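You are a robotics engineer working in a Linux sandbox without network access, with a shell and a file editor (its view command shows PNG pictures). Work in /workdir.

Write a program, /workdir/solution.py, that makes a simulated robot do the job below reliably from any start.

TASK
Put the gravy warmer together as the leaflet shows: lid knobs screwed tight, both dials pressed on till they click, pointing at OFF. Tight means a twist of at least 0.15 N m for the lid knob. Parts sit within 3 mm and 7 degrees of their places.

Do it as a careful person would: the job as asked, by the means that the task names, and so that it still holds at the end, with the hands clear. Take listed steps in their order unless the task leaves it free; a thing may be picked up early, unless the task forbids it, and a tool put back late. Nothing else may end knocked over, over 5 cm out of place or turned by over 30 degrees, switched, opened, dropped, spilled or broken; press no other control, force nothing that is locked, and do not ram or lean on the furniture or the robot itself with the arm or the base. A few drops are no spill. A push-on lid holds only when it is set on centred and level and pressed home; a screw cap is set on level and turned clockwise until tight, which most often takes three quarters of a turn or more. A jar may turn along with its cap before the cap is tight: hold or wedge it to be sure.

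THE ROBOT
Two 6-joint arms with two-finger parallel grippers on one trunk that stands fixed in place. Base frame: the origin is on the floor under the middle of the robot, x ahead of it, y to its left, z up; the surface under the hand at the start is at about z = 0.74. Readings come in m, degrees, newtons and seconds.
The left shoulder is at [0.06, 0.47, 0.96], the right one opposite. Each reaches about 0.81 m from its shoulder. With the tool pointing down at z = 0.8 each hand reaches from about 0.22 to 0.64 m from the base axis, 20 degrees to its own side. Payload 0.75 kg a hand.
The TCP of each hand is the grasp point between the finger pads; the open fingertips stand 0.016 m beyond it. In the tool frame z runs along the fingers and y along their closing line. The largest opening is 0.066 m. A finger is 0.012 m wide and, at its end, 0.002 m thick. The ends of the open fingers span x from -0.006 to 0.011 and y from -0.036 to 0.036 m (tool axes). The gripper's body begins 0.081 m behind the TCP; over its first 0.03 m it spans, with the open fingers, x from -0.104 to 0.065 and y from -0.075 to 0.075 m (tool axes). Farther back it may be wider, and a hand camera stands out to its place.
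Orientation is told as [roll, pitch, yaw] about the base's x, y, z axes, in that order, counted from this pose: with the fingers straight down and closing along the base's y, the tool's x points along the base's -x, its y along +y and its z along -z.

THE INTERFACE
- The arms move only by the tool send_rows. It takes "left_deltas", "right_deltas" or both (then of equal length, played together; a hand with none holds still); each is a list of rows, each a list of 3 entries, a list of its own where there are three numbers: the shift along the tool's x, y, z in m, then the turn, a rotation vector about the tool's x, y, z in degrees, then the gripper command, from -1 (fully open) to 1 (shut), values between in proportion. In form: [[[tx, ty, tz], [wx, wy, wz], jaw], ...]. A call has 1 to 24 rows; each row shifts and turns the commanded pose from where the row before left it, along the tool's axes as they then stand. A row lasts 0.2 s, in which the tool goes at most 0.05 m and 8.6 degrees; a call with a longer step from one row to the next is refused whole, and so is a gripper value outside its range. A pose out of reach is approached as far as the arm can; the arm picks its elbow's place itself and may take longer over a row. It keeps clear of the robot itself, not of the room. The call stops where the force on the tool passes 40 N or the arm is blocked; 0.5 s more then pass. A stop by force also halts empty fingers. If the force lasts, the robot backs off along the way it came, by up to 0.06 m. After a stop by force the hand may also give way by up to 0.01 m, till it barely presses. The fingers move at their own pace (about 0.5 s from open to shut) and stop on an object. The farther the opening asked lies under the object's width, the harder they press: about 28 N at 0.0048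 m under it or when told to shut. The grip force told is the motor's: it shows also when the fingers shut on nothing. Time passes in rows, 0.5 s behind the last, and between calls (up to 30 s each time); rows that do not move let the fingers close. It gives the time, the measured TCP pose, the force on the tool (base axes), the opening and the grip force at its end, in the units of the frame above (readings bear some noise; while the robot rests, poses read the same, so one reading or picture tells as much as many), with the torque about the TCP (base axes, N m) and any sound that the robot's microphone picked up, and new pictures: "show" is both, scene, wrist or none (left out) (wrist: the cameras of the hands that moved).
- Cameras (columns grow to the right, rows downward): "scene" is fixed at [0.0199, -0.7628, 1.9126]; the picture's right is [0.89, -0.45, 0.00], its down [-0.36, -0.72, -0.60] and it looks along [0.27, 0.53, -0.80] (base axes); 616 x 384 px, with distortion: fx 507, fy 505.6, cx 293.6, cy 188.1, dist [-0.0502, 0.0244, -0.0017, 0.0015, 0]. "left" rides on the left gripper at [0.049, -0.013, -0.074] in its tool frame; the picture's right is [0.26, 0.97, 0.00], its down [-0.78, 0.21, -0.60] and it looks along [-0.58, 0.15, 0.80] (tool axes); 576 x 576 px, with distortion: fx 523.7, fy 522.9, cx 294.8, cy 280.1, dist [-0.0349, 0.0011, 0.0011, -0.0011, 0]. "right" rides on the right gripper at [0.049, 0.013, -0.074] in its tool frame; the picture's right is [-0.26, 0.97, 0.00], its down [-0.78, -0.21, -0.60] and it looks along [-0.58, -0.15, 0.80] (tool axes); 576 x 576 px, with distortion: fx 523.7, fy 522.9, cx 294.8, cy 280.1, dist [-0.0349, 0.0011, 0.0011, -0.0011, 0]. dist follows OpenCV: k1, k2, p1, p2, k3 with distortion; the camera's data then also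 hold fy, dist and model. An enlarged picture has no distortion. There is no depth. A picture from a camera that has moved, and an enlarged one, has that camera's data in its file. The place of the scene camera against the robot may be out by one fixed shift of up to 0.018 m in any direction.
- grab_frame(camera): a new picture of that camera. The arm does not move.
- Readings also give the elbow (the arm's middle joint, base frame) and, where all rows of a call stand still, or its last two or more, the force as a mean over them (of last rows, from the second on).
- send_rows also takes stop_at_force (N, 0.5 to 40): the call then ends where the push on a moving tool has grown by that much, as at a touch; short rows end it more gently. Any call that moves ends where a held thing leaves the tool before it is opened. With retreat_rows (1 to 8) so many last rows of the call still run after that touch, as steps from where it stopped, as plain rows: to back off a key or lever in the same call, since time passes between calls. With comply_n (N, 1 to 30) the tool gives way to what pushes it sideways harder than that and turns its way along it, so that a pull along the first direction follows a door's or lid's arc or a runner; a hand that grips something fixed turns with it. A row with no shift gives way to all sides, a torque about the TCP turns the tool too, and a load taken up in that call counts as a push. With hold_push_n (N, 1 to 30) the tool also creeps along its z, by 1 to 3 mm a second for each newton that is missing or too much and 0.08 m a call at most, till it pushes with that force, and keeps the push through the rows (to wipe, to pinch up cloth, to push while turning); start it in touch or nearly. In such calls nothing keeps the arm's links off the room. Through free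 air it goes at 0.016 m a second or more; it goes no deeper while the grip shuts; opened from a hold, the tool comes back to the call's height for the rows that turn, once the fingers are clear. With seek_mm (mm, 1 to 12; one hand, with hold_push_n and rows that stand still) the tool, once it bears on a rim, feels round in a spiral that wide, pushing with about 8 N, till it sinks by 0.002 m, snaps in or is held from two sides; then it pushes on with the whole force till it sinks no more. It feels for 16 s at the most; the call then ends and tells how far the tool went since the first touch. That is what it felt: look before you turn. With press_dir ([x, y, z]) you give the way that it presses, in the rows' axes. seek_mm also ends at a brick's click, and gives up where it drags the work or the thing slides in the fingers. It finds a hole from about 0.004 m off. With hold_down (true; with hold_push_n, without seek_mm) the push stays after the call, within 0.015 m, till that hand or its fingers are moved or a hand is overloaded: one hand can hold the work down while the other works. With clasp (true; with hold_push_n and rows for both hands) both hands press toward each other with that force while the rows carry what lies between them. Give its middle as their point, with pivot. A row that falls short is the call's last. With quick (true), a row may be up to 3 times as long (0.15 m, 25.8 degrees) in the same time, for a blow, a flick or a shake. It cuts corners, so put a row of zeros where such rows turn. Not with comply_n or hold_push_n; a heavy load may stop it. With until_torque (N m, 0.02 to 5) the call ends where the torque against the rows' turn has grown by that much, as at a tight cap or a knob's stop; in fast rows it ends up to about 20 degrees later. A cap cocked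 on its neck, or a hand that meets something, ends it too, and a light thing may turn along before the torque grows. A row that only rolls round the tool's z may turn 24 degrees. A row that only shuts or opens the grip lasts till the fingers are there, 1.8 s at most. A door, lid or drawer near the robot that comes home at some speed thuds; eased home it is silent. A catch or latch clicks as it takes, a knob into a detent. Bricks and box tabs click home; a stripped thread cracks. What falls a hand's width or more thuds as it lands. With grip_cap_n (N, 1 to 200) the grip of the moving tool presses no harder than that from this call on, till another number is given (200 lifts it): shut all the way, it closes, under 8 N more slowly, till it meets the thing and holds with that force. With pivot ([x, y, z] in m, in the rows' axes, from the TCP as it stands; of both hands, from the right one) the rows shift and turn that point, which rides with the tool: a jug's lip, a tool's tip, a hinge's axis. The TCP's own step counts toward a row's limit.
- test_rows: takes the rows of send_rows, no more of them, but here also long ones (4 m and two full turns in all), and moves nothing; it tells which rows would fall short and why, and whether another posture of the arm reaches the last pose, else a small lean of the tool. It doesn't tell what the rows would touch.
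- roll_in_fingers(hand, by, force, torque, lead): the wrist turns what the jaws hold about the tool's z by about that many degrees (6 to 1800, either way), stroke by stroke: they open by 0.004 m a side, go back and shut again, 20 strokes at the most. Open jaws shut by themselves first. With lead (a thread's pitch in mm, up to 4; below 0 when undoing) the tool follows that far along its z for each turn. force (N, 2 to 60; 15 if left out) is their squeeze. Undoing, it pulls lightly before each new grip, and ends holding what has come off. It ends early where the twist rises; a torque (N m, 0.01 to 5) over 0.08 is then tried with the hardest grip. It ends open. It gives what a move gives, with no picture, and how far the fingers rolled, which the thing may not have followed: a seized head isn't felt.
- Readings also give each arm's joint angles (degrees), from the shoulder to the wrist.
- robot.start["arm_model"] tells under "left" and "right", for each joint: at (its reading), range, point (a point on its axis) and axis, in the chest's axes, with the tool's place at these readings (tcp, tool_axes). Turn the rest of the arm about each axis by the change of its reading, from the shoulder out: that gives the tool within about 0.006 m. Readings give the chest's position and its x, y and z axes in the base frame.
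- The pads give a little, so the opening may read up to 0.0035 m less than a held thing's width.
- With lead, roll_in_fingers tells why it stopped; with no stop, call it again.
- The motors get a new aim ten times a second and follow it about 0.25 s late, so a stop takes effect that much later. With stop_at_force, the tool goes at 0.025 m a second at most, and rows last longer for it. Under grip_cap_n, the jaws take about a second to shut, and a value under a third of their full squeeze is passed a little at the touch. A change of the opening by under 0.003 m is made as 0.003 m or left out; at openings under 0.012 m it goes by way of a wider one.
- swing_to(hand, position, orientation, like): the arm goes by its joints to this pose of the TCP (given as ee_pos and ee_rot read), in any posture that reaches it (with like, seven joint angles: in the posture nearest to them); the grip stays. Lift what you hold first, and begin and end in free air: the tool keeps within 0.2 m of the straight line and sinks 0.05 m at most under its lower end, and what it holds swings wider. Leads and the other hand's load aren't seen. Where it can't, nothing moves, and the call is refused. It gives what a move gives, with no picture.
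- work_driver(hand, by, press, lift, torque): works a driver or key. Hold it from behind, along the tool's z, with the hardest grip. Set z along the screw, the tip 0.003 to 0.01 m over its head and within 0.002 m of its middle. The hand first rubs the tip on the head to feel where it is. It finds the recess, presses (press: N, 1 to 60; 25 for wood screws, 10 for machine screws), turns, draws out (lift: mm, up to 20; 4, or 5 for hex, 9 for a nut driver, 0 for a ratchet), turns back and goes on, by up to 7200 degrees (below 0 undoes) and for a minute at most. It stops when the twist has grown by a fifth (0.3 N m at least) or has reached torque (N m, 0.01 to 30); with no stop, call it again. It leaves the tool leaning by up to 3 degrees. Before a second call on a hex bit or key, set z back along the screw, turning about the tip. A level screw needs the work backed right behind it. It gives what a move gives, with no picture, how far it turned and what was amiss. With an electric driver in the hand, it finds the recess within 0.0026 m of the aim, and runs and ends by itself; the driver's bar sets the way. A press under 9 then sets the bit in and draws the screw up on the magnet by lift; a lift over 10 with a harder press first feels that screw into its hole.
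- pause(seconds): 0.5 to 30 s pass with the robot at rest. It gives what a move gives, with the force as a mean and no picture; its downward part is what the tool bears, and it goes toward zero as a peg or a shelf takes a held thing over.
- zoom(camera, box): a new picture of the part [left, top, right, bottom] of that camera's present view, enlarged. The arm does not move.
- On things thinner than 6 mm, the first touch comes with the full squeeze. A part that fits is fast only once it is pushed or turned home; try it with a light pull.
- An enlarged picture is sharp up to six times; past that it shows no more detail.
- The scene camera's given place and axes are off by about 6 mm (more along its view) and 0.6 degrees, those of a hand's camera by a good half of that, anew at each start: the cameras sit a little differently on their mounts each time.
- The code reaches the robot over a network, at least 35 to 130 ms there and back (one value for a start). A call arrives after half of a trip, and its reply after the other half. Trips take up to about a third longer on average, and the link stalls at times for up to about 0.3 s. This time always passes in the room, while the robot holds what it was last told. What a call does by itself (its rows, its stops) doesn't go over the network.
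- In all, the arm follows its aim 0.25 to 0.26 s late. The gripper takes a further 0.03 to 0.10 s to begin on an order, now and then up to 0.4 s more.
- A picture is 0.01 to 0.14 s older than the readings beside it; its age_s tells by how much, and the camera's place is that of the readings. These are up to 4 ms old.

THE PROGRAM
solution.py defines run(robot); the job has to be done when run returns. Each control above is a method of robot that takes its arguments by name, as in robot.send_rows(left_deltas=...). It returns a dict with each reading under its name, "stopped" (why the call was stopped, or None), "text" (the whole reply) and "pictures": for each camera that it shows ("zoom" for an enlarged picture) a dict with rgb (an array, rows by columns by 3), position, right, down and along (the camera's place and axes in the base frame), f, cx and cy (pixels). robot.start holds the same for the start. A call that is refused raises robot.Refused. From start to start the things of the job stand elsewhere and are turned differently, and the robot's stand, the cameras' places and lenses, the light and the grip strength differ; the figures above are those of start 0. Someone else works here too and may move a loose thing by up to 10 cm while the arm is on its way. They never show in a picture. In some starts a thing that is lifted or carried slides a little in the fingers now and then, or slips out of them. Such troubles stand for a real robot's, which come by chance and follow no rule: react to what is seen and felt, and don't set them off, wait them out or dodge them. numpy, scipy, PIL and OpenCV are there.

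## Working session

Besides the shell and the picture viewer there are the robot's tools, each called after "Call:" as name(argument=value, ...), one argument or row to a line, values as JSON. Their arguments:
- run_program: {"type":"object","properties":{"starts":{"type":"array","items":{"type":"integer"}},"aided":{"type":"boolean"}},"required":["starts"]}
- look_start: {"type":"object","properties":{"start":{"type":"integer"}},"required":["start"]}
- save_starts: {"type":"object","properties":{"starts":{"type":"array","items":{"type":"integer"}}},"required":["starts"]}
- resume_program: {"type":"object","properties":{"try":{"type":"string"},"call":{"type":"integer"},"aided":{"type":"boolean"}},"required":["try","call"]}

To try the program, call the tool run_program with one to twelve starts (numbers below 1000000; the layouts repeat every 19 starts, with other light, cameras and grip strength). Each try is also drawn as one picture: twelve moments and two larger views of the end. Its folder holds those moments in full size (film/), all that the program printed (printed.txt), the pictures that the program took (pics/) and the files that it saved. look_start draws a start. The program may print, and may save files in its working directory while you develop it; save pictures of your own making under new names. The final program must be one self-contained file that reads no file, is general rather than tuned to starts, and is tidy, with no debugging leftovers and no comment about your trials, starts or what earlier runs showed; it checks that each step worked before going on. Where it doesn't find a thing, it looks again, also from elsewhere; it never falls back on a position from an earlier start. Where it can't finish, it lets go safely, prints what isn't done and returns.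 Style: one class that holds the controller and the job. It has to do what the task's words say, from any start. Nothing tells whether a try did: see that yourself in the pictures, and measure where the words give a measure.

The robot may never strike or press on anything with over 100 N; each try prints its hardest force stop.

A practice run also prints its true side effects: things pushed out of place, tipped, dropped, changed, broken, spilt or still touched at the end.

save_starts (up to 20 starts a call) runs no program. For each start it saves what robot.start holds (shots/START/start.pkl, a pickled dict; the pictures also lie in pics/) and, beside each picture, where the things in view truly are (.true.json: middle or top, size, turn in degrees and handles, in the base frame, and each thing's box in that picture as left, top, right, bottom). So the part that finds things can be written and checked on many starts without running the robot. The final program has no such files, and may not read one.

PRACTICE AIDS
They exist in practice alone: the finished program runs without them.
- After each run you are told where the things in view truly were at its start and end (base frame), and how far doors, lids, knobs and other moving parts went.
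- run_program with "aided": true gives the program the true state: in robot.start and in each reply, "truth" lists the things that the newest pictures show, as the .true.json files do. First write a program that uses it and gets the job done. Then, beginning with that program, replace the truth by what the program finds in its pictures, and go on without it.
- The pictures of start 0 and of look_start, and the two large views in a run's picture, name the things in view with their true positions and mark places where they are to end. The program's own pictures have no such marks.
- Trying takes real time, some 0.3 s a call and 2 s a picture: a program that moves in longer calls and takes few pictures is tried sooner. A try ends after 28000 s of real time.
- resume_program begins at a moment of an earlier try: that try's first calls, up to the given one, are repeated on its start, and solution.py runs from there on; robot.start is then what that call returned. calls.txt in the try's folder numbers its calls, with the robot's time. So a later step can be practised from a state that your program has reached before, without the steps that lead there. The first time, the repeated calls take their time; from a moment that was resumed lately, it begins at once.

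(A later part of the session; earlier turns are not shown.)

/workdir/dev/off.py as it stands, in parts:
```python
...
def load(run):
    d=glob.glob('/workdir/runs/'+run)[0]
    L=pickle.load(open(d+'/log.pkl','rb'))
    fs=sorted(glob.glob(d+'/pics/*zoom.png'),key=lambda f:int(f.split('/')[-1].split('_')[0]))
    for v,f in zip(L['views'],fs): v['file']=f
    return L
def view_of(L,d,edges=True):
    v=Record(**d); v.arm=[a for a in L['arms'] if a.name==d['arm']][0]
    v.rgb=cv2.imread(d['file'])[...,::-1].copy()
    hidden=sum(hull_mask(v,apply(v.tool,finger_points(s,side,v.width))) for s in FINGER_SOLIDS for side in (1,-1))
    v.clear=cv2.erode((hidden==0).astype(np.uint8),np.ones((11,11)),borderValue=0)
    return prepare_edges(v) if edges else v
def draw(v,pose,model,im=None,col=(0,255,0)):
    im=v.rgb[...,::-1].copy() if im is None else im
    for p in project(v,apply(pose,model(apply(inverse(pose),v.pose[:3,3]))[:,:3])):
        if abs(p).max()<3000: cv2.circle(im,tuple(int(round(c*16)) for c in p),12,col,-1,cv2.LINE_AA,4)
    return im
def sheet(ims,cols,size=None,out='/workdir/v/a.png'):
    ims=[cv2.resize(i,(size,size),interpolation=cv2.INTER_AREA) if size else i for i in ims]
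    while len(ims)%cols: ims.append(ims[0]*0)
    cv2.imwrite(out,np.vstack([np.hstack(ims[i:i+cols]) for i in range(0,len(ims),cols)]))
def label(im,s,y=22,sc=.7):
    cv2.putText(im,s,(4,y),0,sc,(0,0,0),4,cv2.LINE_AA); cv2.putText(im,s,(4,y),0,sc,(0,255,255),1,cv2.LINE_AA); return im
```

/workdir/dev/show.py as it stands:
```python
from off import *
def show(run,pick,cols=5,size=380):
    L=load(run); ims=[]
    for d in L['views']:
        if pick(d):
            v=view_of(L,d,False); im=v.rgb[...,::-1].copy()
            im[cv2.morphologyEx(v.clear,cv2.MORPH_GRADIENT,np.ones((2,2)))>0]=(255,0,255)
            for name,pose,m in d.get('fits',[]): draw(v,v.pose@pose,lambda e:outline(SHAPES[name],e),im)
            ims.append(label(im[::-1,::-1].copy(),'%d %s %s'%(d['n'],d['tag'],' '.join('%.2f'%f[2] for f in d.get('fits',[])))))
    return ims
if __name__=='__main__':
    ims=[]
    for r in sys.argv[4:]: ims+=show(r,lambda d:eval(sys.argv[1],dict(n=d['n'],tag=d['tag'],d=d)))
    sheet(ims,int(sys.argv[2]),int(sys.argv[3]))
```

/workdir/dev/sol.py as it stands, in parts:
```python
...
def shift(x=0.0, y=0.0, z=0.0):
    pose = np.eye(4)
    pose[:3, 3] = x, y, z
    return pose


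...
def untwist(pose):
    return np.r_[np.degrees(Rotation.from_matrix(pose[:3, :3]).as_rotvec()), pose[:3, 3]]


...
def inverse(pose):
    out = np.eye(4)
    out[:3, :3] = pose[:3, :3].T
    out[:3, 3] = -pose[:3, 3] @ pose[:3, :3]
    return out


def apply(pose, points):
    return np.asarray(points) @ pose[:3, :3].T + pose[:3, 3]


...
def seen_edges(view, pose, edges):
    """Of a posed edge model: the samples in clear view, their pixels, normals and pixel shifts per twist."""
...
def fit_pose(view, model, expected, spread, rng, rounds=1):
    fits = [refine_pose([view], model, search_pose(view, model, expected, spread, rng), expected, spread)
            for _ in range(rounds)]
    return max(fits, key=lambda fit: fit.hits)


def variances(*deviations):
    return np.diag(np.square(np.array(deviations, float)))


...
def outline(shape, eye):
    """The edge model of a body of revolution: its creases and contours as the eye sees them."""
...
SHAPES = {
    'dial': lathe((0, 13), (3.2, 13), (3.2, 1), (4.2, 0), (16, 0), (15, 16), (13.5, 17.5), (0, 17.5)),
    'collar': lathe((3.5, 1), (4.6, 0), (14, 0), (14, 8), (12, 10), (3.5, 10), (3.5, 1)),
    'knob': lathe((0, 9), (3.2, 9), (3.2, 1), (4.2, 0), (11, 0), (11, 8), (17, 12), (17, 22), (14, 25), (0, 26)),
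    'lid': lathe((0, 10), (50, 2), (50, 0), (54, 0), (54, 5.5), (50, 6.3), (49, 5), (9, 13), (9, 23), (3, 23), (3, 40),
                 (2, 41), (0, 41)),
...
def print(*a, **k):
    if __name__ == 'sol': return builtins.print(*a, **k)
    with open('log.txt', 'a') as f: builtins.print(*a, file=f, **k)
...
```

```bash
cd /workdir && for s in 57 59 60; do echo == $s; cat runs/015_start$s/log.txt | cut -c1-200 | head -50; done; ls runs/015_start57 runs/015_start57/pics | head -40
```

```text
== 57
[1.   0.82 0.92 0.95 0.99 0.98]
[1.   0.85 0.9  0.91 0.93 0.87 0.9 ]
warmer [463.64  -4.32 821.99 -14.6 ] offset [ -0.64  -7.68 -35.99]
== 59
[0.99 0.81 0.72  nan  nan  nan  nan]
[0.99  nan  nan  nan  nan]
warmer [ 529.77   27.79  822.03 -169.08] offset [-50.77  59.21 -36.03]
== 60
[0.99 0.74 0.85 0.93 0.83 0.82 0.82]
[1.   0.85 0.94 0.91 0.95]
warmer [466.51  44.07 822.02 155.42] offset [ -0.51  -0.07 -36.02]
runs/015_start57:
calls.txt
film
film.png
log.pkl
log.txt
pics
printed.txt
solution.py

runs/015_start57/pics:
000_left.json
000_left.png
000_right.json
000_right.png
000_scene.json
000_scene.png
008_zoom.json
008_zoom.png
010_zoom.json
010_zoom.png
012_zoom.json
012_zoom.png
013_zoom.json
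013_zoom.png
016_zoom.json
016_zoom.png
019_zoom.json
019_zoom.png
021_zoom.json
021_zoom.png
024_zoom.json
024_zoom.png
026_zoom.json
026_zoom.png
027_zoom.json
027_zoom.png
028_zoom.json
028_zoom.png
031_zoom.json
```

```bash
cd /workdir && for s in 61 63 64 65 66 67 70 74 75; do echo == $s; cat runs/015_start$s/log.txt | cut -c1-200 | head -50; done; cd dev && python3 show.py "tag in ('first','warmer','survey')" 6 300 015_start59
```

```text
== 61
[0.99 0.88 0.84 0.94 0.97 0.92 0.89]
[1.   0.9  0.96 0.96 0.89 0.81]
warmer [ 414.52   68.47  822.33 -113.45] offset [ -5.52   1.53 -36.33]
== 63
[0.99 0.79 0.9  0.92]
[1.   0.82 0.86 0.91 0.95 0.94 0.92]
warmer [525.63 -59.15 822.18  13.39] offset [ -2.63  -6.85 -36.18]
== 64
[1.   0.9  0.92 0.93 0.97 0.94 0.96]
[1.   0.8  0.93 0.95 0.93 0.91]
warmer [465.84 105.63 822.13 -13.73] offset [ -2.84   2.37 -36.13]
== 65
[1.   0.86 0.92 0.93 0.92]
[0.99 0.85 0.95 0.94 0.97 0.93 0.91]
warmer [549.33 -60.59 822.18 -89.73] offset [ -6.33   9.59 -36.18]
== 66
[ 1. nan nan nan nan nan]
[ 1. nan nan nan nan nan]
warmer [  0.   0. 822.   0.] offset [446. 126. -36.]
== 67
[0.99  nan  nan  nan  nan  nan]
[ 1. nan nan nan nan nan]
warmer [  0.   0. 822.   0.] offset [426. -40. -36.]
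== 70
[1.   0.8  0.86 0.88 0.96 0.94 0.9 ]
[1.   0.83 0.95 0.93 0.88 0.87 0.87]
warmer [447.93  19.2  821.96 -89.19] offset [ -4.93   0.8  -35.96]
== 74
[0.96 0.77 0.86 0.86 0.9  0.9 ]
[1.   0.85 0.93 0.93 0.92 0.9 ]
warmer [533.74  -0.68 822.27 -92.36] offset [ -3.74  -2.32 -36.27]
== 75
[0.98 0.79 0.87 0.85 0.9  0.94 0.82]
[1.   0.88 0.96 0.93 0.96 0.92]
warmer [ 486.9    10.12  821.99 -172.54] offset [ -3.9    4.88 -35.99]
```

View /workdir/v/a.png

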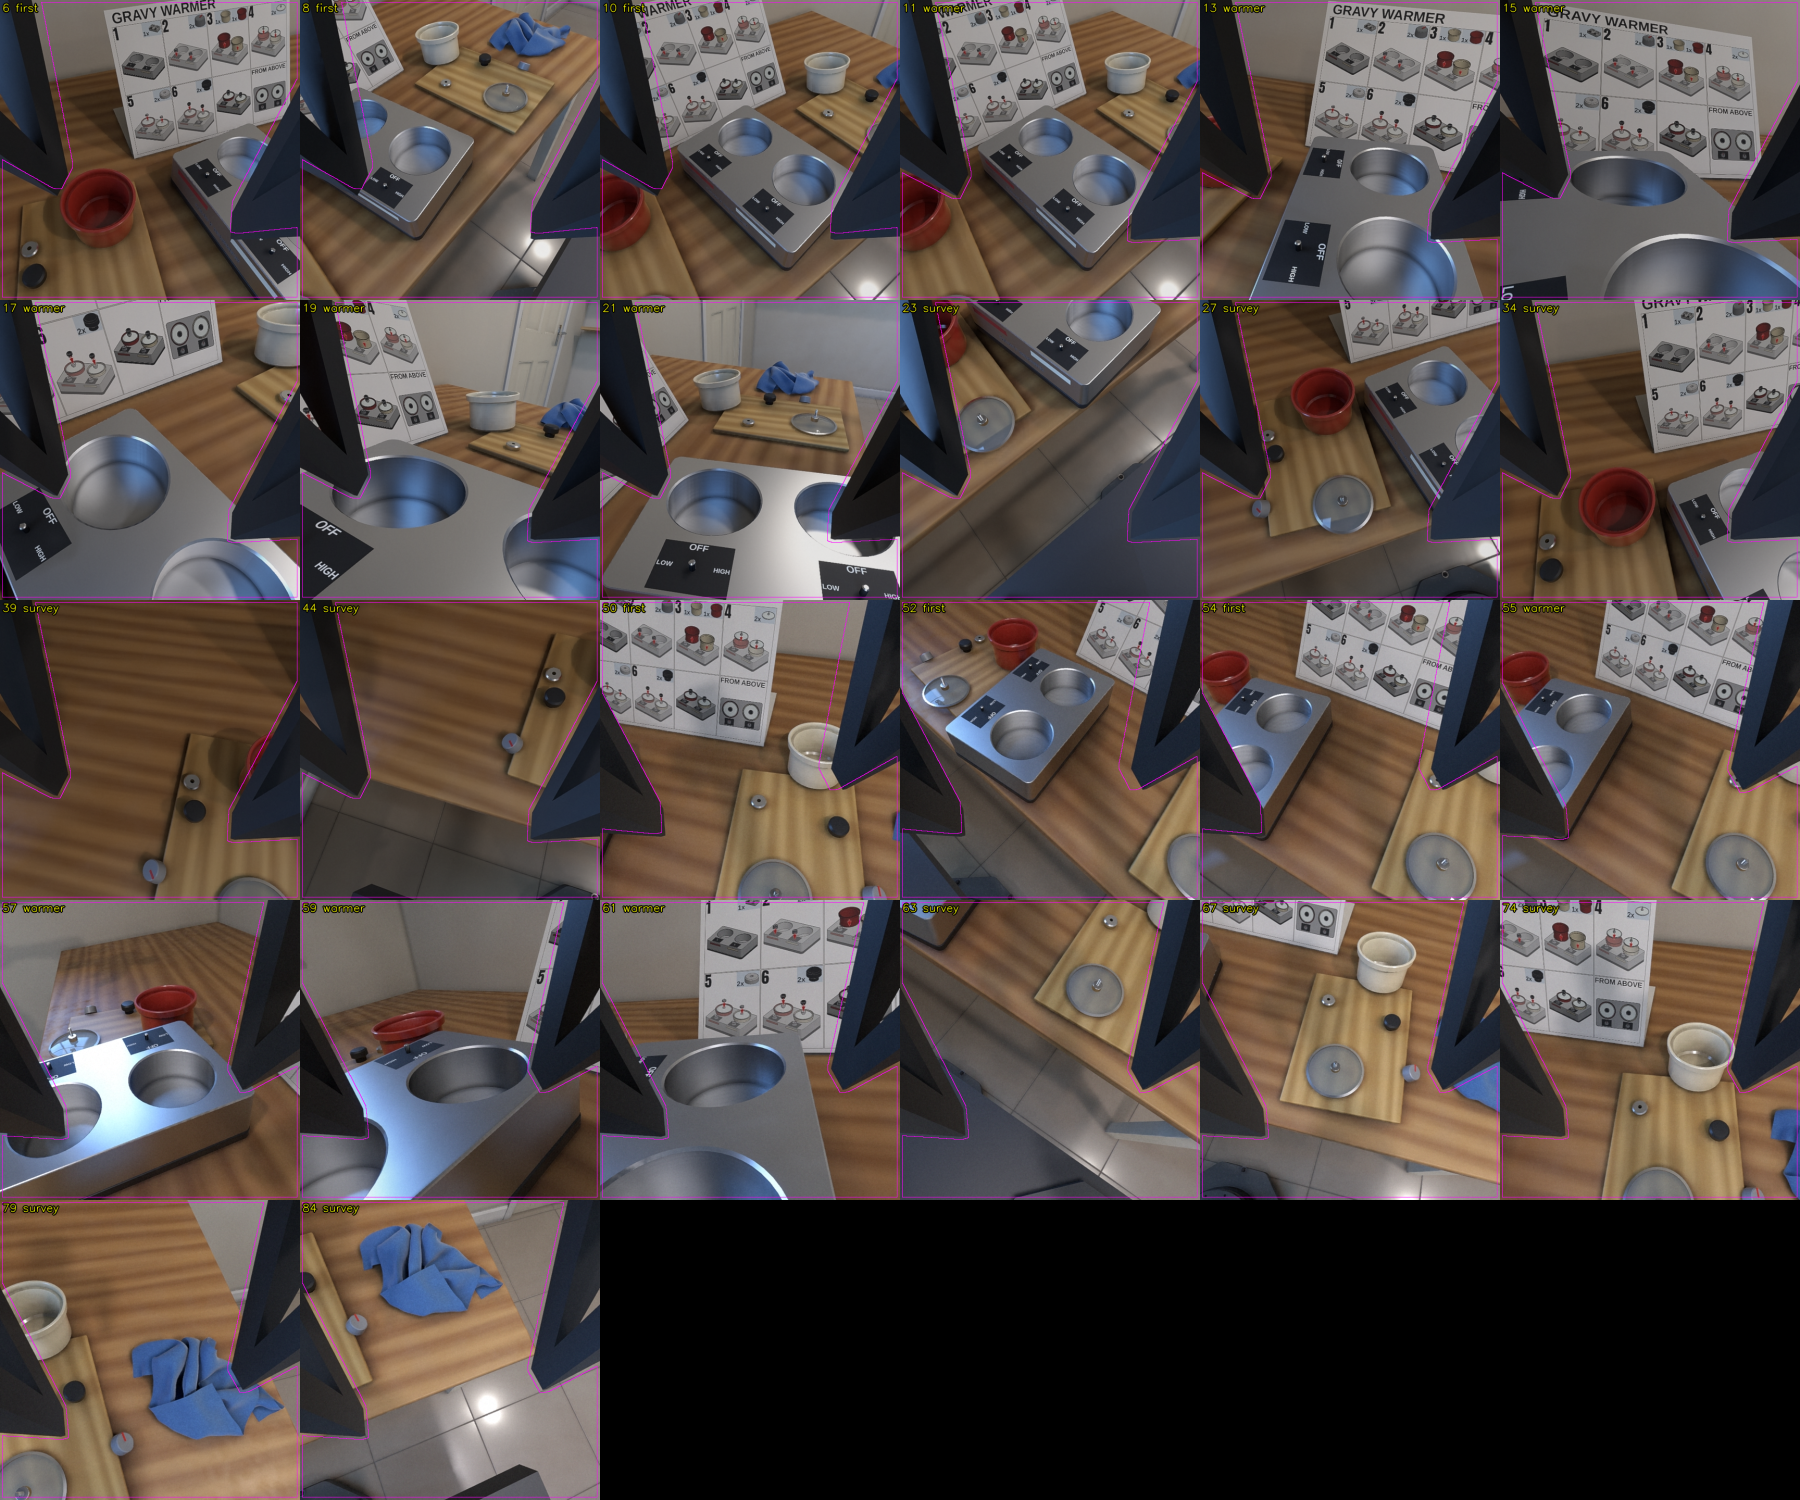

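```bash
cd /workdir/dev && python3 show.py "tag in ('first',)" 6 300 015_start66 015_start67 015_start61 015_start63
```

```text
(no output)
```

View /workdir/v/a.png

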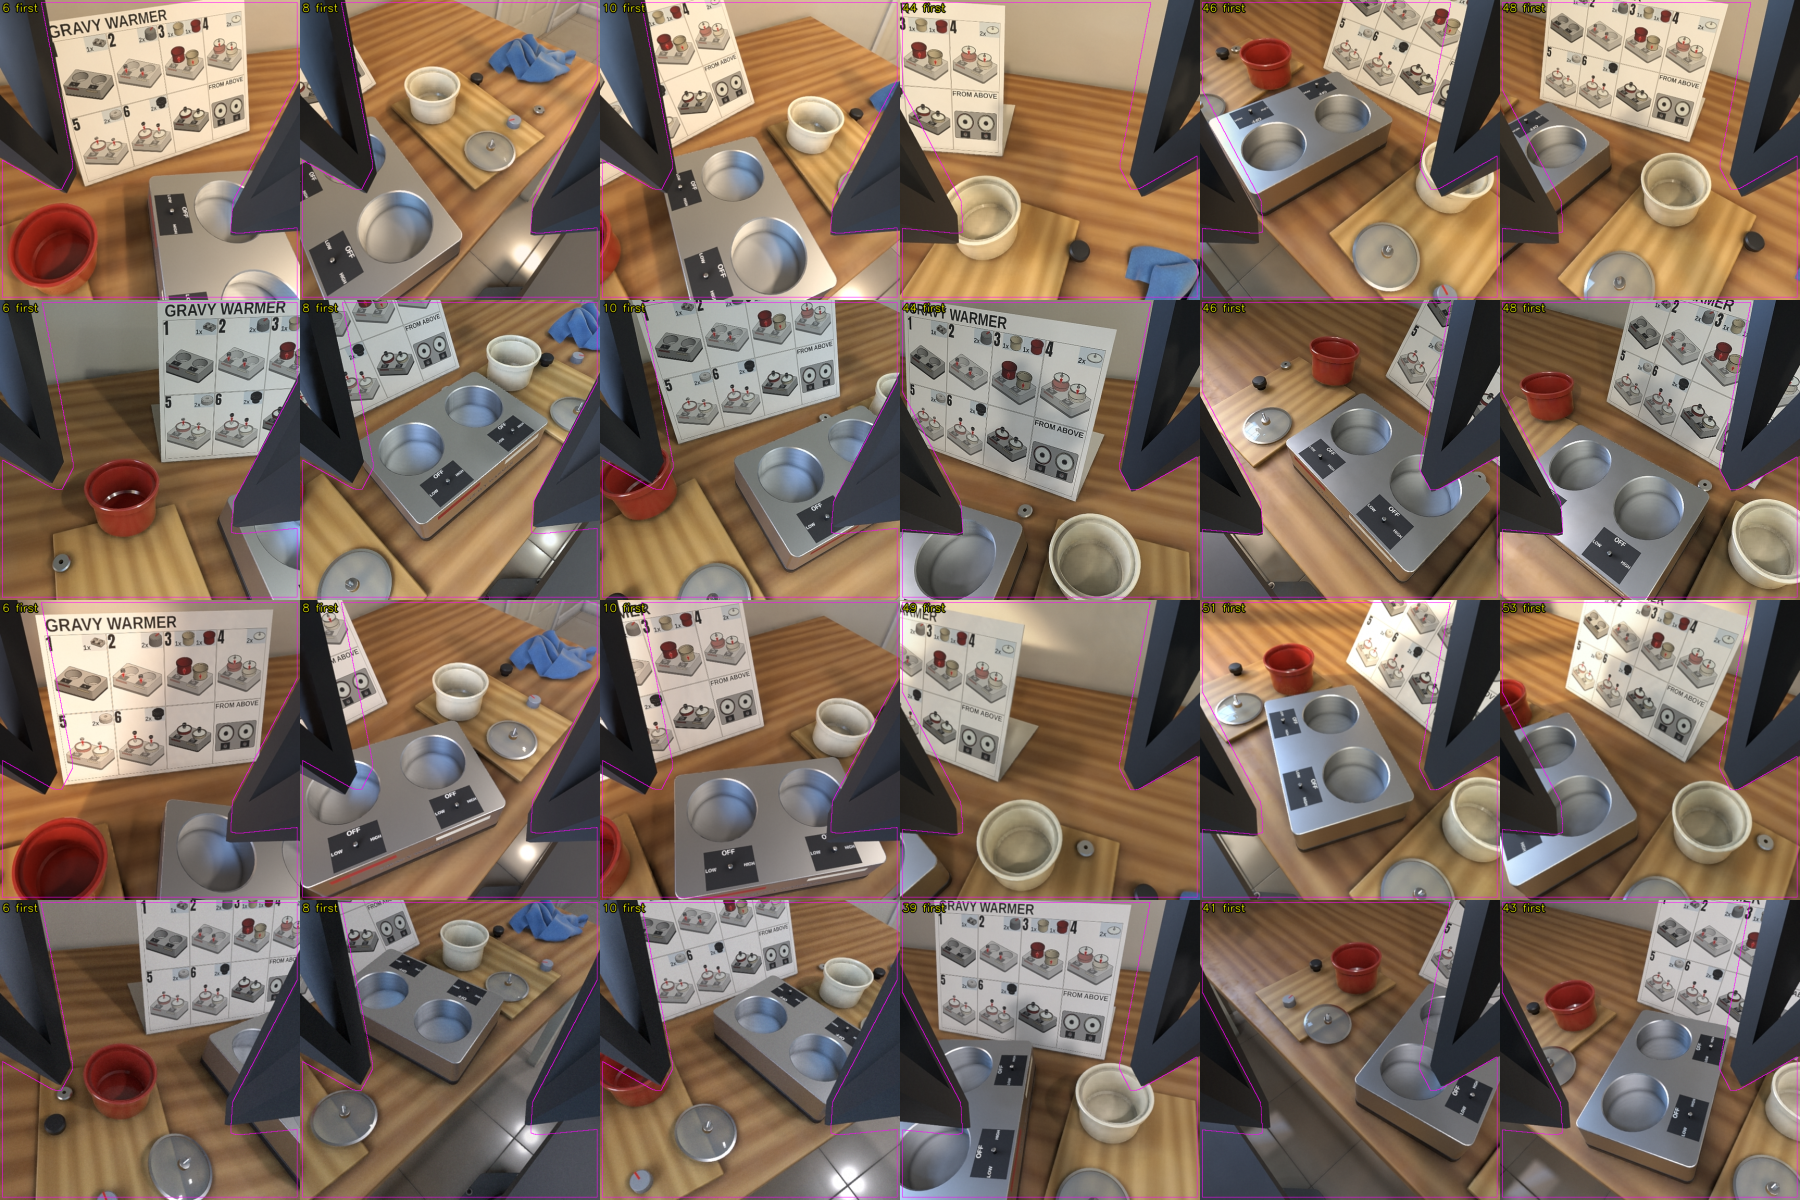

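```bash
cd /workdir/dev && cat lay.py && python3 lay.py | cut -c1-260; python3 - <<'E'
import pickle
L=pickle.load(open('/workdir/runs/015_start67/log.pkl','rb'))
for t in L['truth0']: print(t)
E
```

```text
import json,glob,pickle,numpy as np
def layouts():
    L={}
    for d in glob.glob('/workdir/shots/*'):
        k=int(d.split('/')[-1])%19
        for f in glob.glob(d+'/pics/*.true.json'):
            t=json.load(open(f)); t=t if isinstance(t,list) else t['things']
            for x in t:
                if not any(y['name']==x['name'] and np.linalg.norm(np.subtract(y['centre'],x['centre']))<.02 for y in L.setdefault(k,[])): L[k].append(x)
    return L
if __name__=='__main__':
    L=layouts()
    for k in sorted(L):
        s='%2d '%k
        for side in (1,-1):
            for n in ('d crock' if side>0 else 'm crock','crock lid','collar','lid knob','dial'):
                c=[x for x in L[k] if x['name'].endswith(n) and x['centre'][1]*side>0]
                s+=n.split()[-1][:2]+(' %d,%d,%d'%tuple(np.round(np.array(c[0]['centre'])*1000-[0,0,740]))+('t%d'%c[0]['tilt'] if c[0]['tilt'] else '') if c else '?')+' '
            s+='| '
        print(s)
 0 cr 565,296,50 li 352,320,32 co 574,429,17 kn? di 385,473,9 | cr 555,-247,50 li 402,-247,32 co 620,-341,17 kn 509,-374,25 di 420,-440,9 | 
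 1 cr 646,386,46t10 li 390,286,32 co 541,404,17 kn 486,412,25 di 328,417,21 | cr 549,-257,50 li 357,-298,32 co 602,-384,17 kn 494,-409,25 di 465,-467,9 | 
 2 cr 607,287,50 li 409,315,32 co 594,417,17 kn 542,409,25 di 448,458,16t38 | cr 699,-342,47t10 li 446,-301,32 co 595,-248,17 kn 571,-387,25 di 478,-444,15t32 | 
 3 cr 546,289,50 li 317,305,32t14 co 551,404,17 kn 476,408,25 di 415,438,21 | cr 567,-187,50 li 402,-247,32 co 345,-344,17 kn 513,-448,13 di 372,-422,9 | 
 4 cr 505,337,50 li 352,337,32 co 523,455,17 kn 415,467,25 di 291,511,15t90 | cr 505,-197,50 li 352,-197,32 co 548,-291,17 kn 504,-391,13 di 380,-329,21 | 
 5 cr 596,300,50 li 443,297,32 co 608,398,17 kn 550,411,25 di 408,419,21 | cr 577,-217,50 li 378,-257,32 co 467,-162,17 kn 569,-433,13 di 392,-373,16t33 | 
 6 cr 599,243,50 li 446,175,32t13 co 620,344,17 kn 558,362,25 di 424,300,21 | cr 605,-297,50 li 452,-297,32 co 729,-356,5 kn 620,-477,13 di 426,-438,21 | 
 7 cr 555,387,50 li 398,425,32 co 555,503,17 kn 504,529,25 di 393,548,15t31 | cr 620,-202,46t10 li 354,-141,32 co 617,-311,5 kn 419,-259,25 di 307,-256,21 | 
 8 cr 546,238,50 li 335,192,32 co 531,353,17 kn 456,343,25 di 282,353,15t89 | cr 555,-297,50 li 402,-297,32 co 416,-517,5 kn 522,-503,13 di 467,-425,21 | 
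 9 cr 535,357,50 li 345,367,32 co? kn 498,515,25 di 396,481,21 | cr 554,-145,50 li 376,-139,32 co 371,-333,5 kn 551,-306,13t3 di 386,-241,21 | 
10 cr 593,255,48t13 li 365,233,32 co 524,372,17 kn 430,353,25 di 257,401,15t88 | cr 491,-302,50 li 307,-300,32 co 571,-170,5 kn 454,-409,25 di 409,-496,9 | 
11 cr 594,293,50 li 425,312,32 co 617,418,17 kn 537,398,25 di 460,407,21 | cr 602,-215,50 li 396,-238,32 co 575,-464,5 kn 518,-417,13 di 410,-354,21 | 
12 cr 564,341,46t10 li 311,244,32 co 434,366,17 kn 386,362,25 di 325,402,16t35 | cr 452,-282,50 li 299,-280,32 co 331,-472,5 kn 480,-480,13 di 317,-393,21 | 
13 cr 596,308,48t12 li 352,287,32 co 496,417,17 kn 425,422,25 di 303,417,21 | cr 593,-303,46t10 li 336,-241,32 co 310,-451,5 kn 436,-398,17t90 di 247,-345,15t90 | 
14 cr 609,338,50 li 448,348,32 co 606,435,17 kn 520,467,25 di 375,485,21 | cr 611,-226,50 li 405,-231,32 co? kn 496,-410,13 di 417,-357,21 | 
15 cr 542,253,50 li 345,320,32 co 559,403,17 kn 486,421,25 di 370,493,16t34 | cr 572,-236,50 li 343,-283,32 co 562,-330,17 kn 448,-438,13 di 392,-432,16t32 | 
16 cr 611,296,50 li 460,277,32 co 581,420,17 kn 522,402,25 di 403,361,21 | cr 590,-218,50 li 395,-198,32 co 616,-447,5 kn 528,-350,25 di 334,-352,9 | 
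17 cr 559,296,50 li 407,315,32 co 573,411,17 kn 499,420,25 di 451,448,21 | cr 555,-247,50 li 334,-267,32 co 720,-293,5 kn 429,-433,13 di 336,-404,16t43 | 
18 cr 563,250,50 li 390,250,32 co? kn 465,357,25 di 308,371,15t30 | cr 559,-291,50 li 406,-290,32 co 548,-495,5 kn 479,-494,13t180 di 353,-479,9 | 
{'name': 'gravy warmer', 'centre': [0.426, -0.04, 0.786], 'size': [0.3, 0.196, 0.093], 'yaw': -94.0, 'tilt': 0, 'foot_top_z': [0.74, 0.833]}
{'name': 'red crock', 'centre': [0.593, 0.256, 0.788], 'size': [0.12, 0.12, 0.077], 'yaw': 88.0, 'tilt': 13, 'foot_top_z': [0.737, 0.84]}
{'name': 'crock lid', 'centre': [0.365, 0.233, 0.772], 'size': [0.108, 0.108, 0.041], 'yaw': 100.0, 'tilt': 0, 'foot_top_z': [0.752, 0.793]}
{'name': 'knob collar', 'centre': [0.524, 0.372, 0.757], 'size': [0.027, 0.028, 0.01], 'yaw': 106.0, 'tilt': 0, 'foot_top_z': [0.752, 0.762]}
{'name': 'cream crock', 'centre': [0.491, -0.302, 0.79], 'size': [0.12, 0.12, 0.077], 'yaw': -92.0, 'tilt': 0, 'foot_top_z': [0.752, 0.829]}
{'name': 'crock lid', 'centre': [0.307, -0.3, 0.772], 'size': [0.108, 0.108, 0.041], 'yaw': 158.0, 'tilt': 0, 'foot_top_z': [0.752, 0.793]}
{'name': 'knob collar', 'centre': [0.571, -0.169, 0.745], 'size': [0.027, 0.028, 0.01], 'yaw': -84.0, 'tilt': 0, 'foot_top_z': [0.74, 0.75]}
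{'name': 'lid knob', 'centre': [0.43, 0.353, 0.765], 'size': [0.034, 0.033, 0.026], 'yaw': -90.0, 'tilt': 0, 'foot_top_z': [0.752, 0.777]}
{'name': 'heat dial', 'centre': [0.256, 0.401, 0.755], 'size': [0.03, 0.029, 0.018], 'yaw': 146.0, 'tilt': 88, 'foot_top_z': [0.74, 0.77]}
{'name': 'lid knob', 'centre': [0.454, -0.409, 0.765], 'size': [0.034, 0.033, 0.026], 'yaw': -44.0, 'tilt': 0, 'foot_top_z': [0.752, 0.777]}
{'name': 'heat dial', 'centre': [0.409, -0.496, 0.749], 'size': [0.03, 0.029, 0.018], 'yaw': 114.0, 'tilt': 0, 'foot_top_z': [0.74, 0.757]}
{'name': 'left crock board', 'centre': [0.43, 0.275, 0.746], 'size': [0.22, 0.3, 0.012], 'yaw': -90.0, 'tilt': 0, 'foot_top_z': [0.74, 0.752]}
{'name': 'right crock board', 'centre': [0.414, -0.337, 0.746], 'size': [0.22, 0.3, 0.012], 'yaw': -92.0, 'tilt': 0, 'foot_top_z': [0.74, 0.752]}
```

```bash
cd /workdir/dev && cat > p1.py <<'E'
from off import *
ims=[]
for r in sys.argv[1:]:
    L=load('015_start'+r)
    sv=[d for d in L['views'] if d['tag']=='survey']
    for d in (sv[1],sv[6],sv[8]):
        v=view_of(L,d,False)
        R,G,B=np.moveaxis(cv2.GaussianBlur(v.rgb.astype(np.float32),(0,0),1.5)+6,-1,0)
        w=np.log(R/B)-2.5*np.maximum(0,np.log(R/G)-np.log(G/B))
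        ims+=[label(v.rgb[::-1,::-1,::-1].copy(),r),cv2.applyColorMap(np.clip((w+.3)*160,0,255).astype(np.uint8),cv2.COLORMAP_JET)[::-1,::-1]]
sheet(ims,6,280)
E
python3 p1.py 57 60 63 64 74 75
```

```text
(no output)
```

View /workdir/v/a.png

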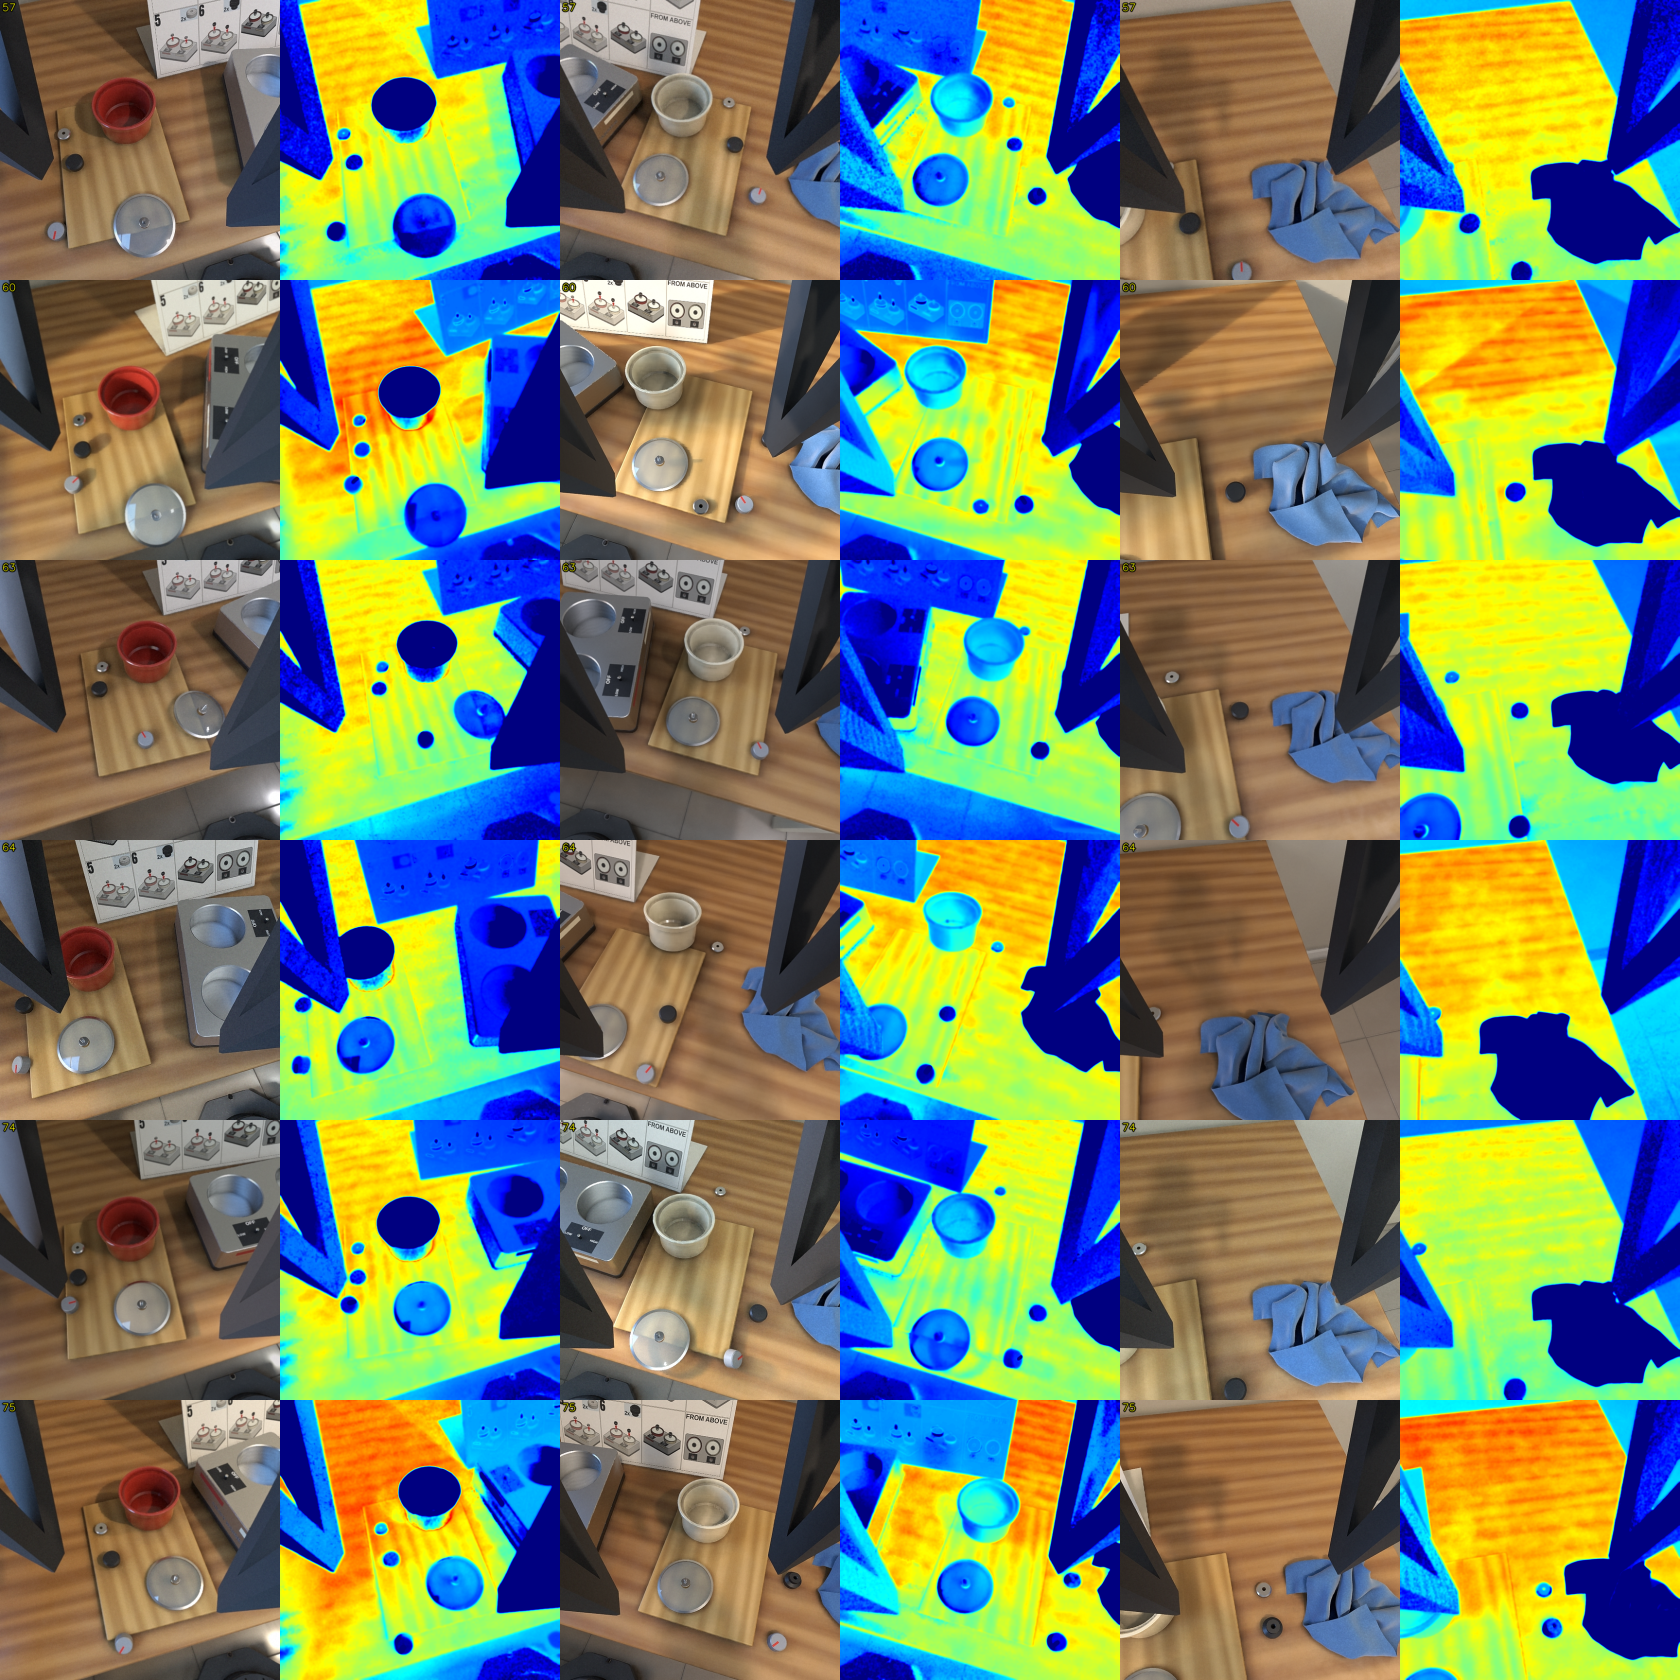

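```bash
cd /workdir/dev && cat t5.py && cat > p2.py <<'E'
from off import *
import collections
rng=np.random.default_rng(0)
kind=sys.argv[1]; ims=[]; out=[]
for r in (57,60,61,63,64,65,70,74,75):
    L=load('015_start%d'%r)
    for d in L['views']:
        if d['tag']=='zoom '+kind and d['true']['tilt']==0:
            v=view_of(L,d); t=d['true']
            pose=shift(t['centre'][0]*1000+4,t['centre'][1]*1000,t['foot_top_z'][0]*1000)
            m=lambda e:outline(SHAPES[kind],e)
            f=fit_pose(v,m,pose,variances(.7,.7,.01,7,7,2),rng,2)
            s=seen_edges(v,f.pose,m(apply(inverse(f.pose),v.pose[:3,3])))
            if s.clear.mean()<.9: continue
            print(r,d['n'],'%.2f'%f.match,f.hits,untwist(inverse(pose)@f.pose))
            out.append((r,d['n'],f.pose))
            im=v.rgb[...,::-1].copy(); im[v.ridge]=(255,0,0)
            ims.append(label(draw(v,f.pose,m,im)[::-1,::-1].copy(),'%d %d %.2f'%(r,d['n'],f.match)))
pickle.dump(out,open('/workdir/v/%s.pkl'%kind,'wb'))
sheet(ims[::max(1,len(ims)//6)][:6],3,out='/workdir/v/%s.png'%kind)
E
python3 p2.py lid; python3 p2.py crock
```

```text
from off import *
rng=np.random.default_rng(0)
P={'dial':(lambda a,b,c,d,e:((0,0),(e,0),(15,0),(a,b),(c,d),(0,d)),[14,15.5,12.6,17,4]),
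'collar':(lambda a,b,c,d,e:((a,1),(e,0),(14,0),(14,b),(c,d),(a,d),(a,1)),[3.5,8,12,10,4.5]),
'knob':(lambda a,b,c,d,e,f,g:((0,0),(g,0),(a,0),(a,b),(17,c),(17,d),(e,f),(0,26)),[11,8,12,22,14,25.3,4]),
'lid':(lambda a,b,c,d,e,f,g,h,i,k:((0,13),(50,1),(50,0),(54,0),(54,a),(b,k),(c,d),(c,e),(f,e),(f,g),(h,i),(0,i)),[5,50,9,14,23,3,40,2,41,6]),
'crock':(lambda a,b,c,d,e,f,g,h,i,k,l:((0,0),(l,0),(a,b),(60,b),(60,k),(59,c),(d,c),(i,e),(f,e),(h,g),(h-3,g-3),(0,g-3)),[52,65,77,56,69,50,7,47,55,76,51])}
Ls=[load('010_start16'),load('010_start11')]
ims=[]
for name in sys.argv[1:]:
    fn,p=P[name]; p=np.array(p,float); p0=p.copy(); V=[]
    sh=lathe(*fn(*p))
    for L in Ls[:1 if name=='lid' else 2]:
        ds=[v for v in L['views'] if v['tag'].split()[0]==name]
        tp=[t for t in L['truth0'] if t['name'].endswith(name) and t['centre'][1]>0][0]
        for d in ds:
            v=view_of(L,d)
            g=d.get('part',ds[2]['part']) if 'held' in d['tag'] else shift(tp['centre'][0]*1000+6,tp['centre'][1]*1000,752)
            if name=='crock' and 'held' in d['tag']:
                T=ds[1]['tool']@shift(z=0); ax=np.cross(T[:3,1],UP); C=shift(*T[:3,3])
                g=min([C@turn(*ax*s*14)@inverse(C)@g for s in (1,-1)],key=lambda g:g[2,3])
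            S=variances(3,3,.01,5,5,5)
            f=fit_pose(v,lambda e:outline(sh,e),g,S,rng,4)
            V.append([v,f.pose,g,S])
    for it in range(8):
        H=np.eye(len(p))*4;b=4*(p0-p)
        for w in V:
            v,pose,g,S=w; f=refine_pose([v],lambda e:outline(sh,e),pose,g,S); w[1]=pose=f.pose; v.match=f.match
            E=outline(sh,apply(inverse(pose),v.pose[:3,3])); seen=seen_edges(v,pose,E); reach=6 if it<4 else 3
            off,st=edge_offsets(v,seen,reach); ok=~np.isnan(off)
            A=np.einsum('kni,ni->nk',seen.slopes,seen.normals)
            rz=np.c_[norm(E[:,:2],axis=1),E[:,2]]; a=sh.profile[:-1]; dd=np.diff(sh.profile,axis=0)
            t=np.clip(((rz[:,None]-a)*dd).sum(2)/(dd*dd).sum(1),0,1); k=norm(a+t[...,None]*dd-rz[:,None],axis=2).argmin(1); t=t[np.arange(len(k)),k][:,None]
            cols=[]
            for i in range(len(p)):
                dp=np.array(fn(*(p+np.eye(len(p))[i])))-sh.profile; m=dp[k]*(1-t)+dp[k+1]*t
                cols.append((A[:,3:]*np.c_[unit(E[:,:2])*m[:,:1],m[:,1]]).sum(1))
            B=np.array(cols).T[ok];A=A[ok];o=off[ok];wt=np.minimum(1,st[ok]/4)/(1+(2.5*o/reach)**2)**2
            M=np.linalg.inv(A.T@(A*wt[:,None])+np.linalg.inv(S));BA=B.T@(A*wt[:,None])
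            H+=B.T@(B*wt[:,None])-BA@M@BA.T; b+=B.T@(wt*o)-BA@M@(A.T@(wt*o)+np.linalg.inv(S)@untwist(inverse(pose)@g))
        p+=np.linalg.solve(H,b); sh=lathe(*fn(*p))
    print(name,np.round(sh.profile,2).tolist(),[round(w[0].match,2) for w in V])
    ims+=[draw(w[0],w[1],lambda e:outline(sh,e))[::-1,::-1] for w in V[:5]]
sheet(ims,5,400)
57 23 0.70 249 [  0.15  -0.56   0.   -11.13  -0.95   1.26]
57 27 0.76 265 [  0.08  -0.1    0.   -12.64   0.6    0.35]
57 65 0.62 222 [-0.01 -0.06 -0.   -1.68  7.5   0.05]
57 69 0.66 235 [ 0.07 -0.27  0.   -1.79  6.49  0.97]
60 65 0.68 245 [-0.17 -0.26 -0.   -2.66  1.59  1.12]
60 70 0.70 250 [-0.07 -0.2   0.   -2.42  1.62  1.74]
61 25 0.64 229 [-0.21  0.01 -0.   -0.19 -4.11  1.35]
61 30 0.76 266 [ 0.1  -0.07  0.   -0.15 -2.43  1.16]
61 66 0.64 228 [ 0.01 -0.3  -0.    0.12  0.79  1.1 ]
63 58 0.64 229 [ 0.07 -0.05 -0.    0.38  7.49  0.67]
63 62 0.62 222 [-0.13 -0.31  0.   -0.05  6.46  0.73]
64 27 0.55 198 [-0.26  0.59  0.   -0.01 -0.88  0.86]
64 65 0.62 223 [ 0.25 -0.33  0.   -4.95  1.83  1.34]
65 21 0.72 259 [-0.19 -0.17  0.    8.5  -8.5   1.15]
65 59 0.71 254 [ 0.17 -0.27 -0.   -2.29 -3.34  1.2 ]
65 64 0.68 245 [-0.2  -0.12 -0.   -4.29 -5.37 -0.14]
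70 24 0.71 253 [-0.05  0.25 -0.    0.14  3.09 -0.16]
70 29 0.73 257 [ 0.03  0.2  -0.    0.73  4.6  -0.41]
70 64 0.63 224 [-0.2  -0.3   0.    0.26 -0.72  0.72]
70 70 0.64 228 [ 0.02  0.15 -0.    0.43 -2.07 -0.6 ]
74 23 0.58 209 [-0.05 -0.3   0.   -4.83 -4.14  1.12]
74 27 0.62 223 [ 0.   -0.21 -0.   -4.48 -4.21  1.31]
74 65 0.68 241 [-0.21 -0.36 -0.   -0.59  4.    0.05]
74 70 0.72 254 [-0.05 -0.18 -0.   -0.53  2.35  0.59]
75 25 0.60 215 [-0.12  0.07 -0.   -0.57 -6.15  1.38]
75 30 0.63 224 [ 0.07 -0.2  -0.    0.27 -4.55  1.02]
75 64 0.69 247 [ 0.05 -0.03 -0.   -2.93 -0.54  0.86]
75 69 0.65 234 [-0.35 -0.25  0.   -3.23 -3.16 -0.07]
57 26 0.60 269 [  0.39   0.1    0.   -12.53   1.39  -0.97]
57 33 0.64 294 [  0.02   0.19  -0.   -11.74   1.02  -0.44]
57 68 0.44 194 [ 0.19 -0.02 -0.   -1.37  9.74 -0.27]
57 75 0.50 226 [-0.12  0.2  -0.   -0.7   7.09 -1.24]
60 28 0.61 273 [ 0.25  0.2  -0.   -3.52  1.15 -1.79]
60 35 0.60 272 [-0.01  0.34  0.   -2.83  2.64 -1.86]
60 69 0.54 241 [ 0.08  0.01 -0.   -1.88  2.03  0.28]
60 75 0.60 271 [-0.05 -0.15  0.   -2.28  2.77  0.22]
61 29 0.61 275 [ 0.29  0.11 -0.    0.34 -2.34 -1.19]
61 71 0.55 246 [ 0.3  -0.19  0.    0.4   0.78 -1.56]
61 78 0.57 260 [-0.19  0.19 -0.    0.13 -1.13 -0.19]
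63 23 0.55 245 [ 0.43  0.05 -0.   -8.84  0.8  -0.79]
63 30 0.56 252 [ 0.25 -0.05  0.   -8.33 -0.37 -0.51]
63 61 0.45 200 [-0.05  0.12 -0.    0.08  8.35  0.  ]
63 67 0.49 219 [ 0.08  0.16 -0.    0.37  6.87 -1.24]
64 32 0.58 261 [ 0.06  0.09  0.    1.54 -1.11  0.08]
65 25 0.53 237 [ 0.29 -0.06  0.    9.31 -6.49  0.15]
65 31 0.63 285 [ 0.35  0.03  0.    9.67 -6.38 -0.53]
65 63 0.47 212 [-0.05  0.15 -0.   -3.88 -7.78 -1.62]
65 69 0.55 251 [ -0.26   0.27  -0.    -3.56 -10.06  -1.85]
74 26 0.57 256 [ 0.12 -0.03 -0.   -4.29 -3.53  0.64]
74 33 0.60 271 [-0.04  0.13  0.   -4.66 -4.19  0.58]
74 69 0.55 243 [ 0.05  0.17 -0.   -0.77  4.6  -0.71]
74 76 0.54 244 [-0.04  0.31 -0.   -0.11  3.   -0.55]
75 29 0.56 251 [ 0.07  0.05  0.    0.48 -5.86  0.1 ]
75 36 0.58 262 [ 0.54 -0.11  0.    0.58 -3.17 -2.11]
75 68 0.49 221 [-0.29  0.15  0.   -2.81 -4.37 -1.45]
75 74 0.55 249 [-0.35  0.2   0.   -2.82 -5.59 -1.36]
```

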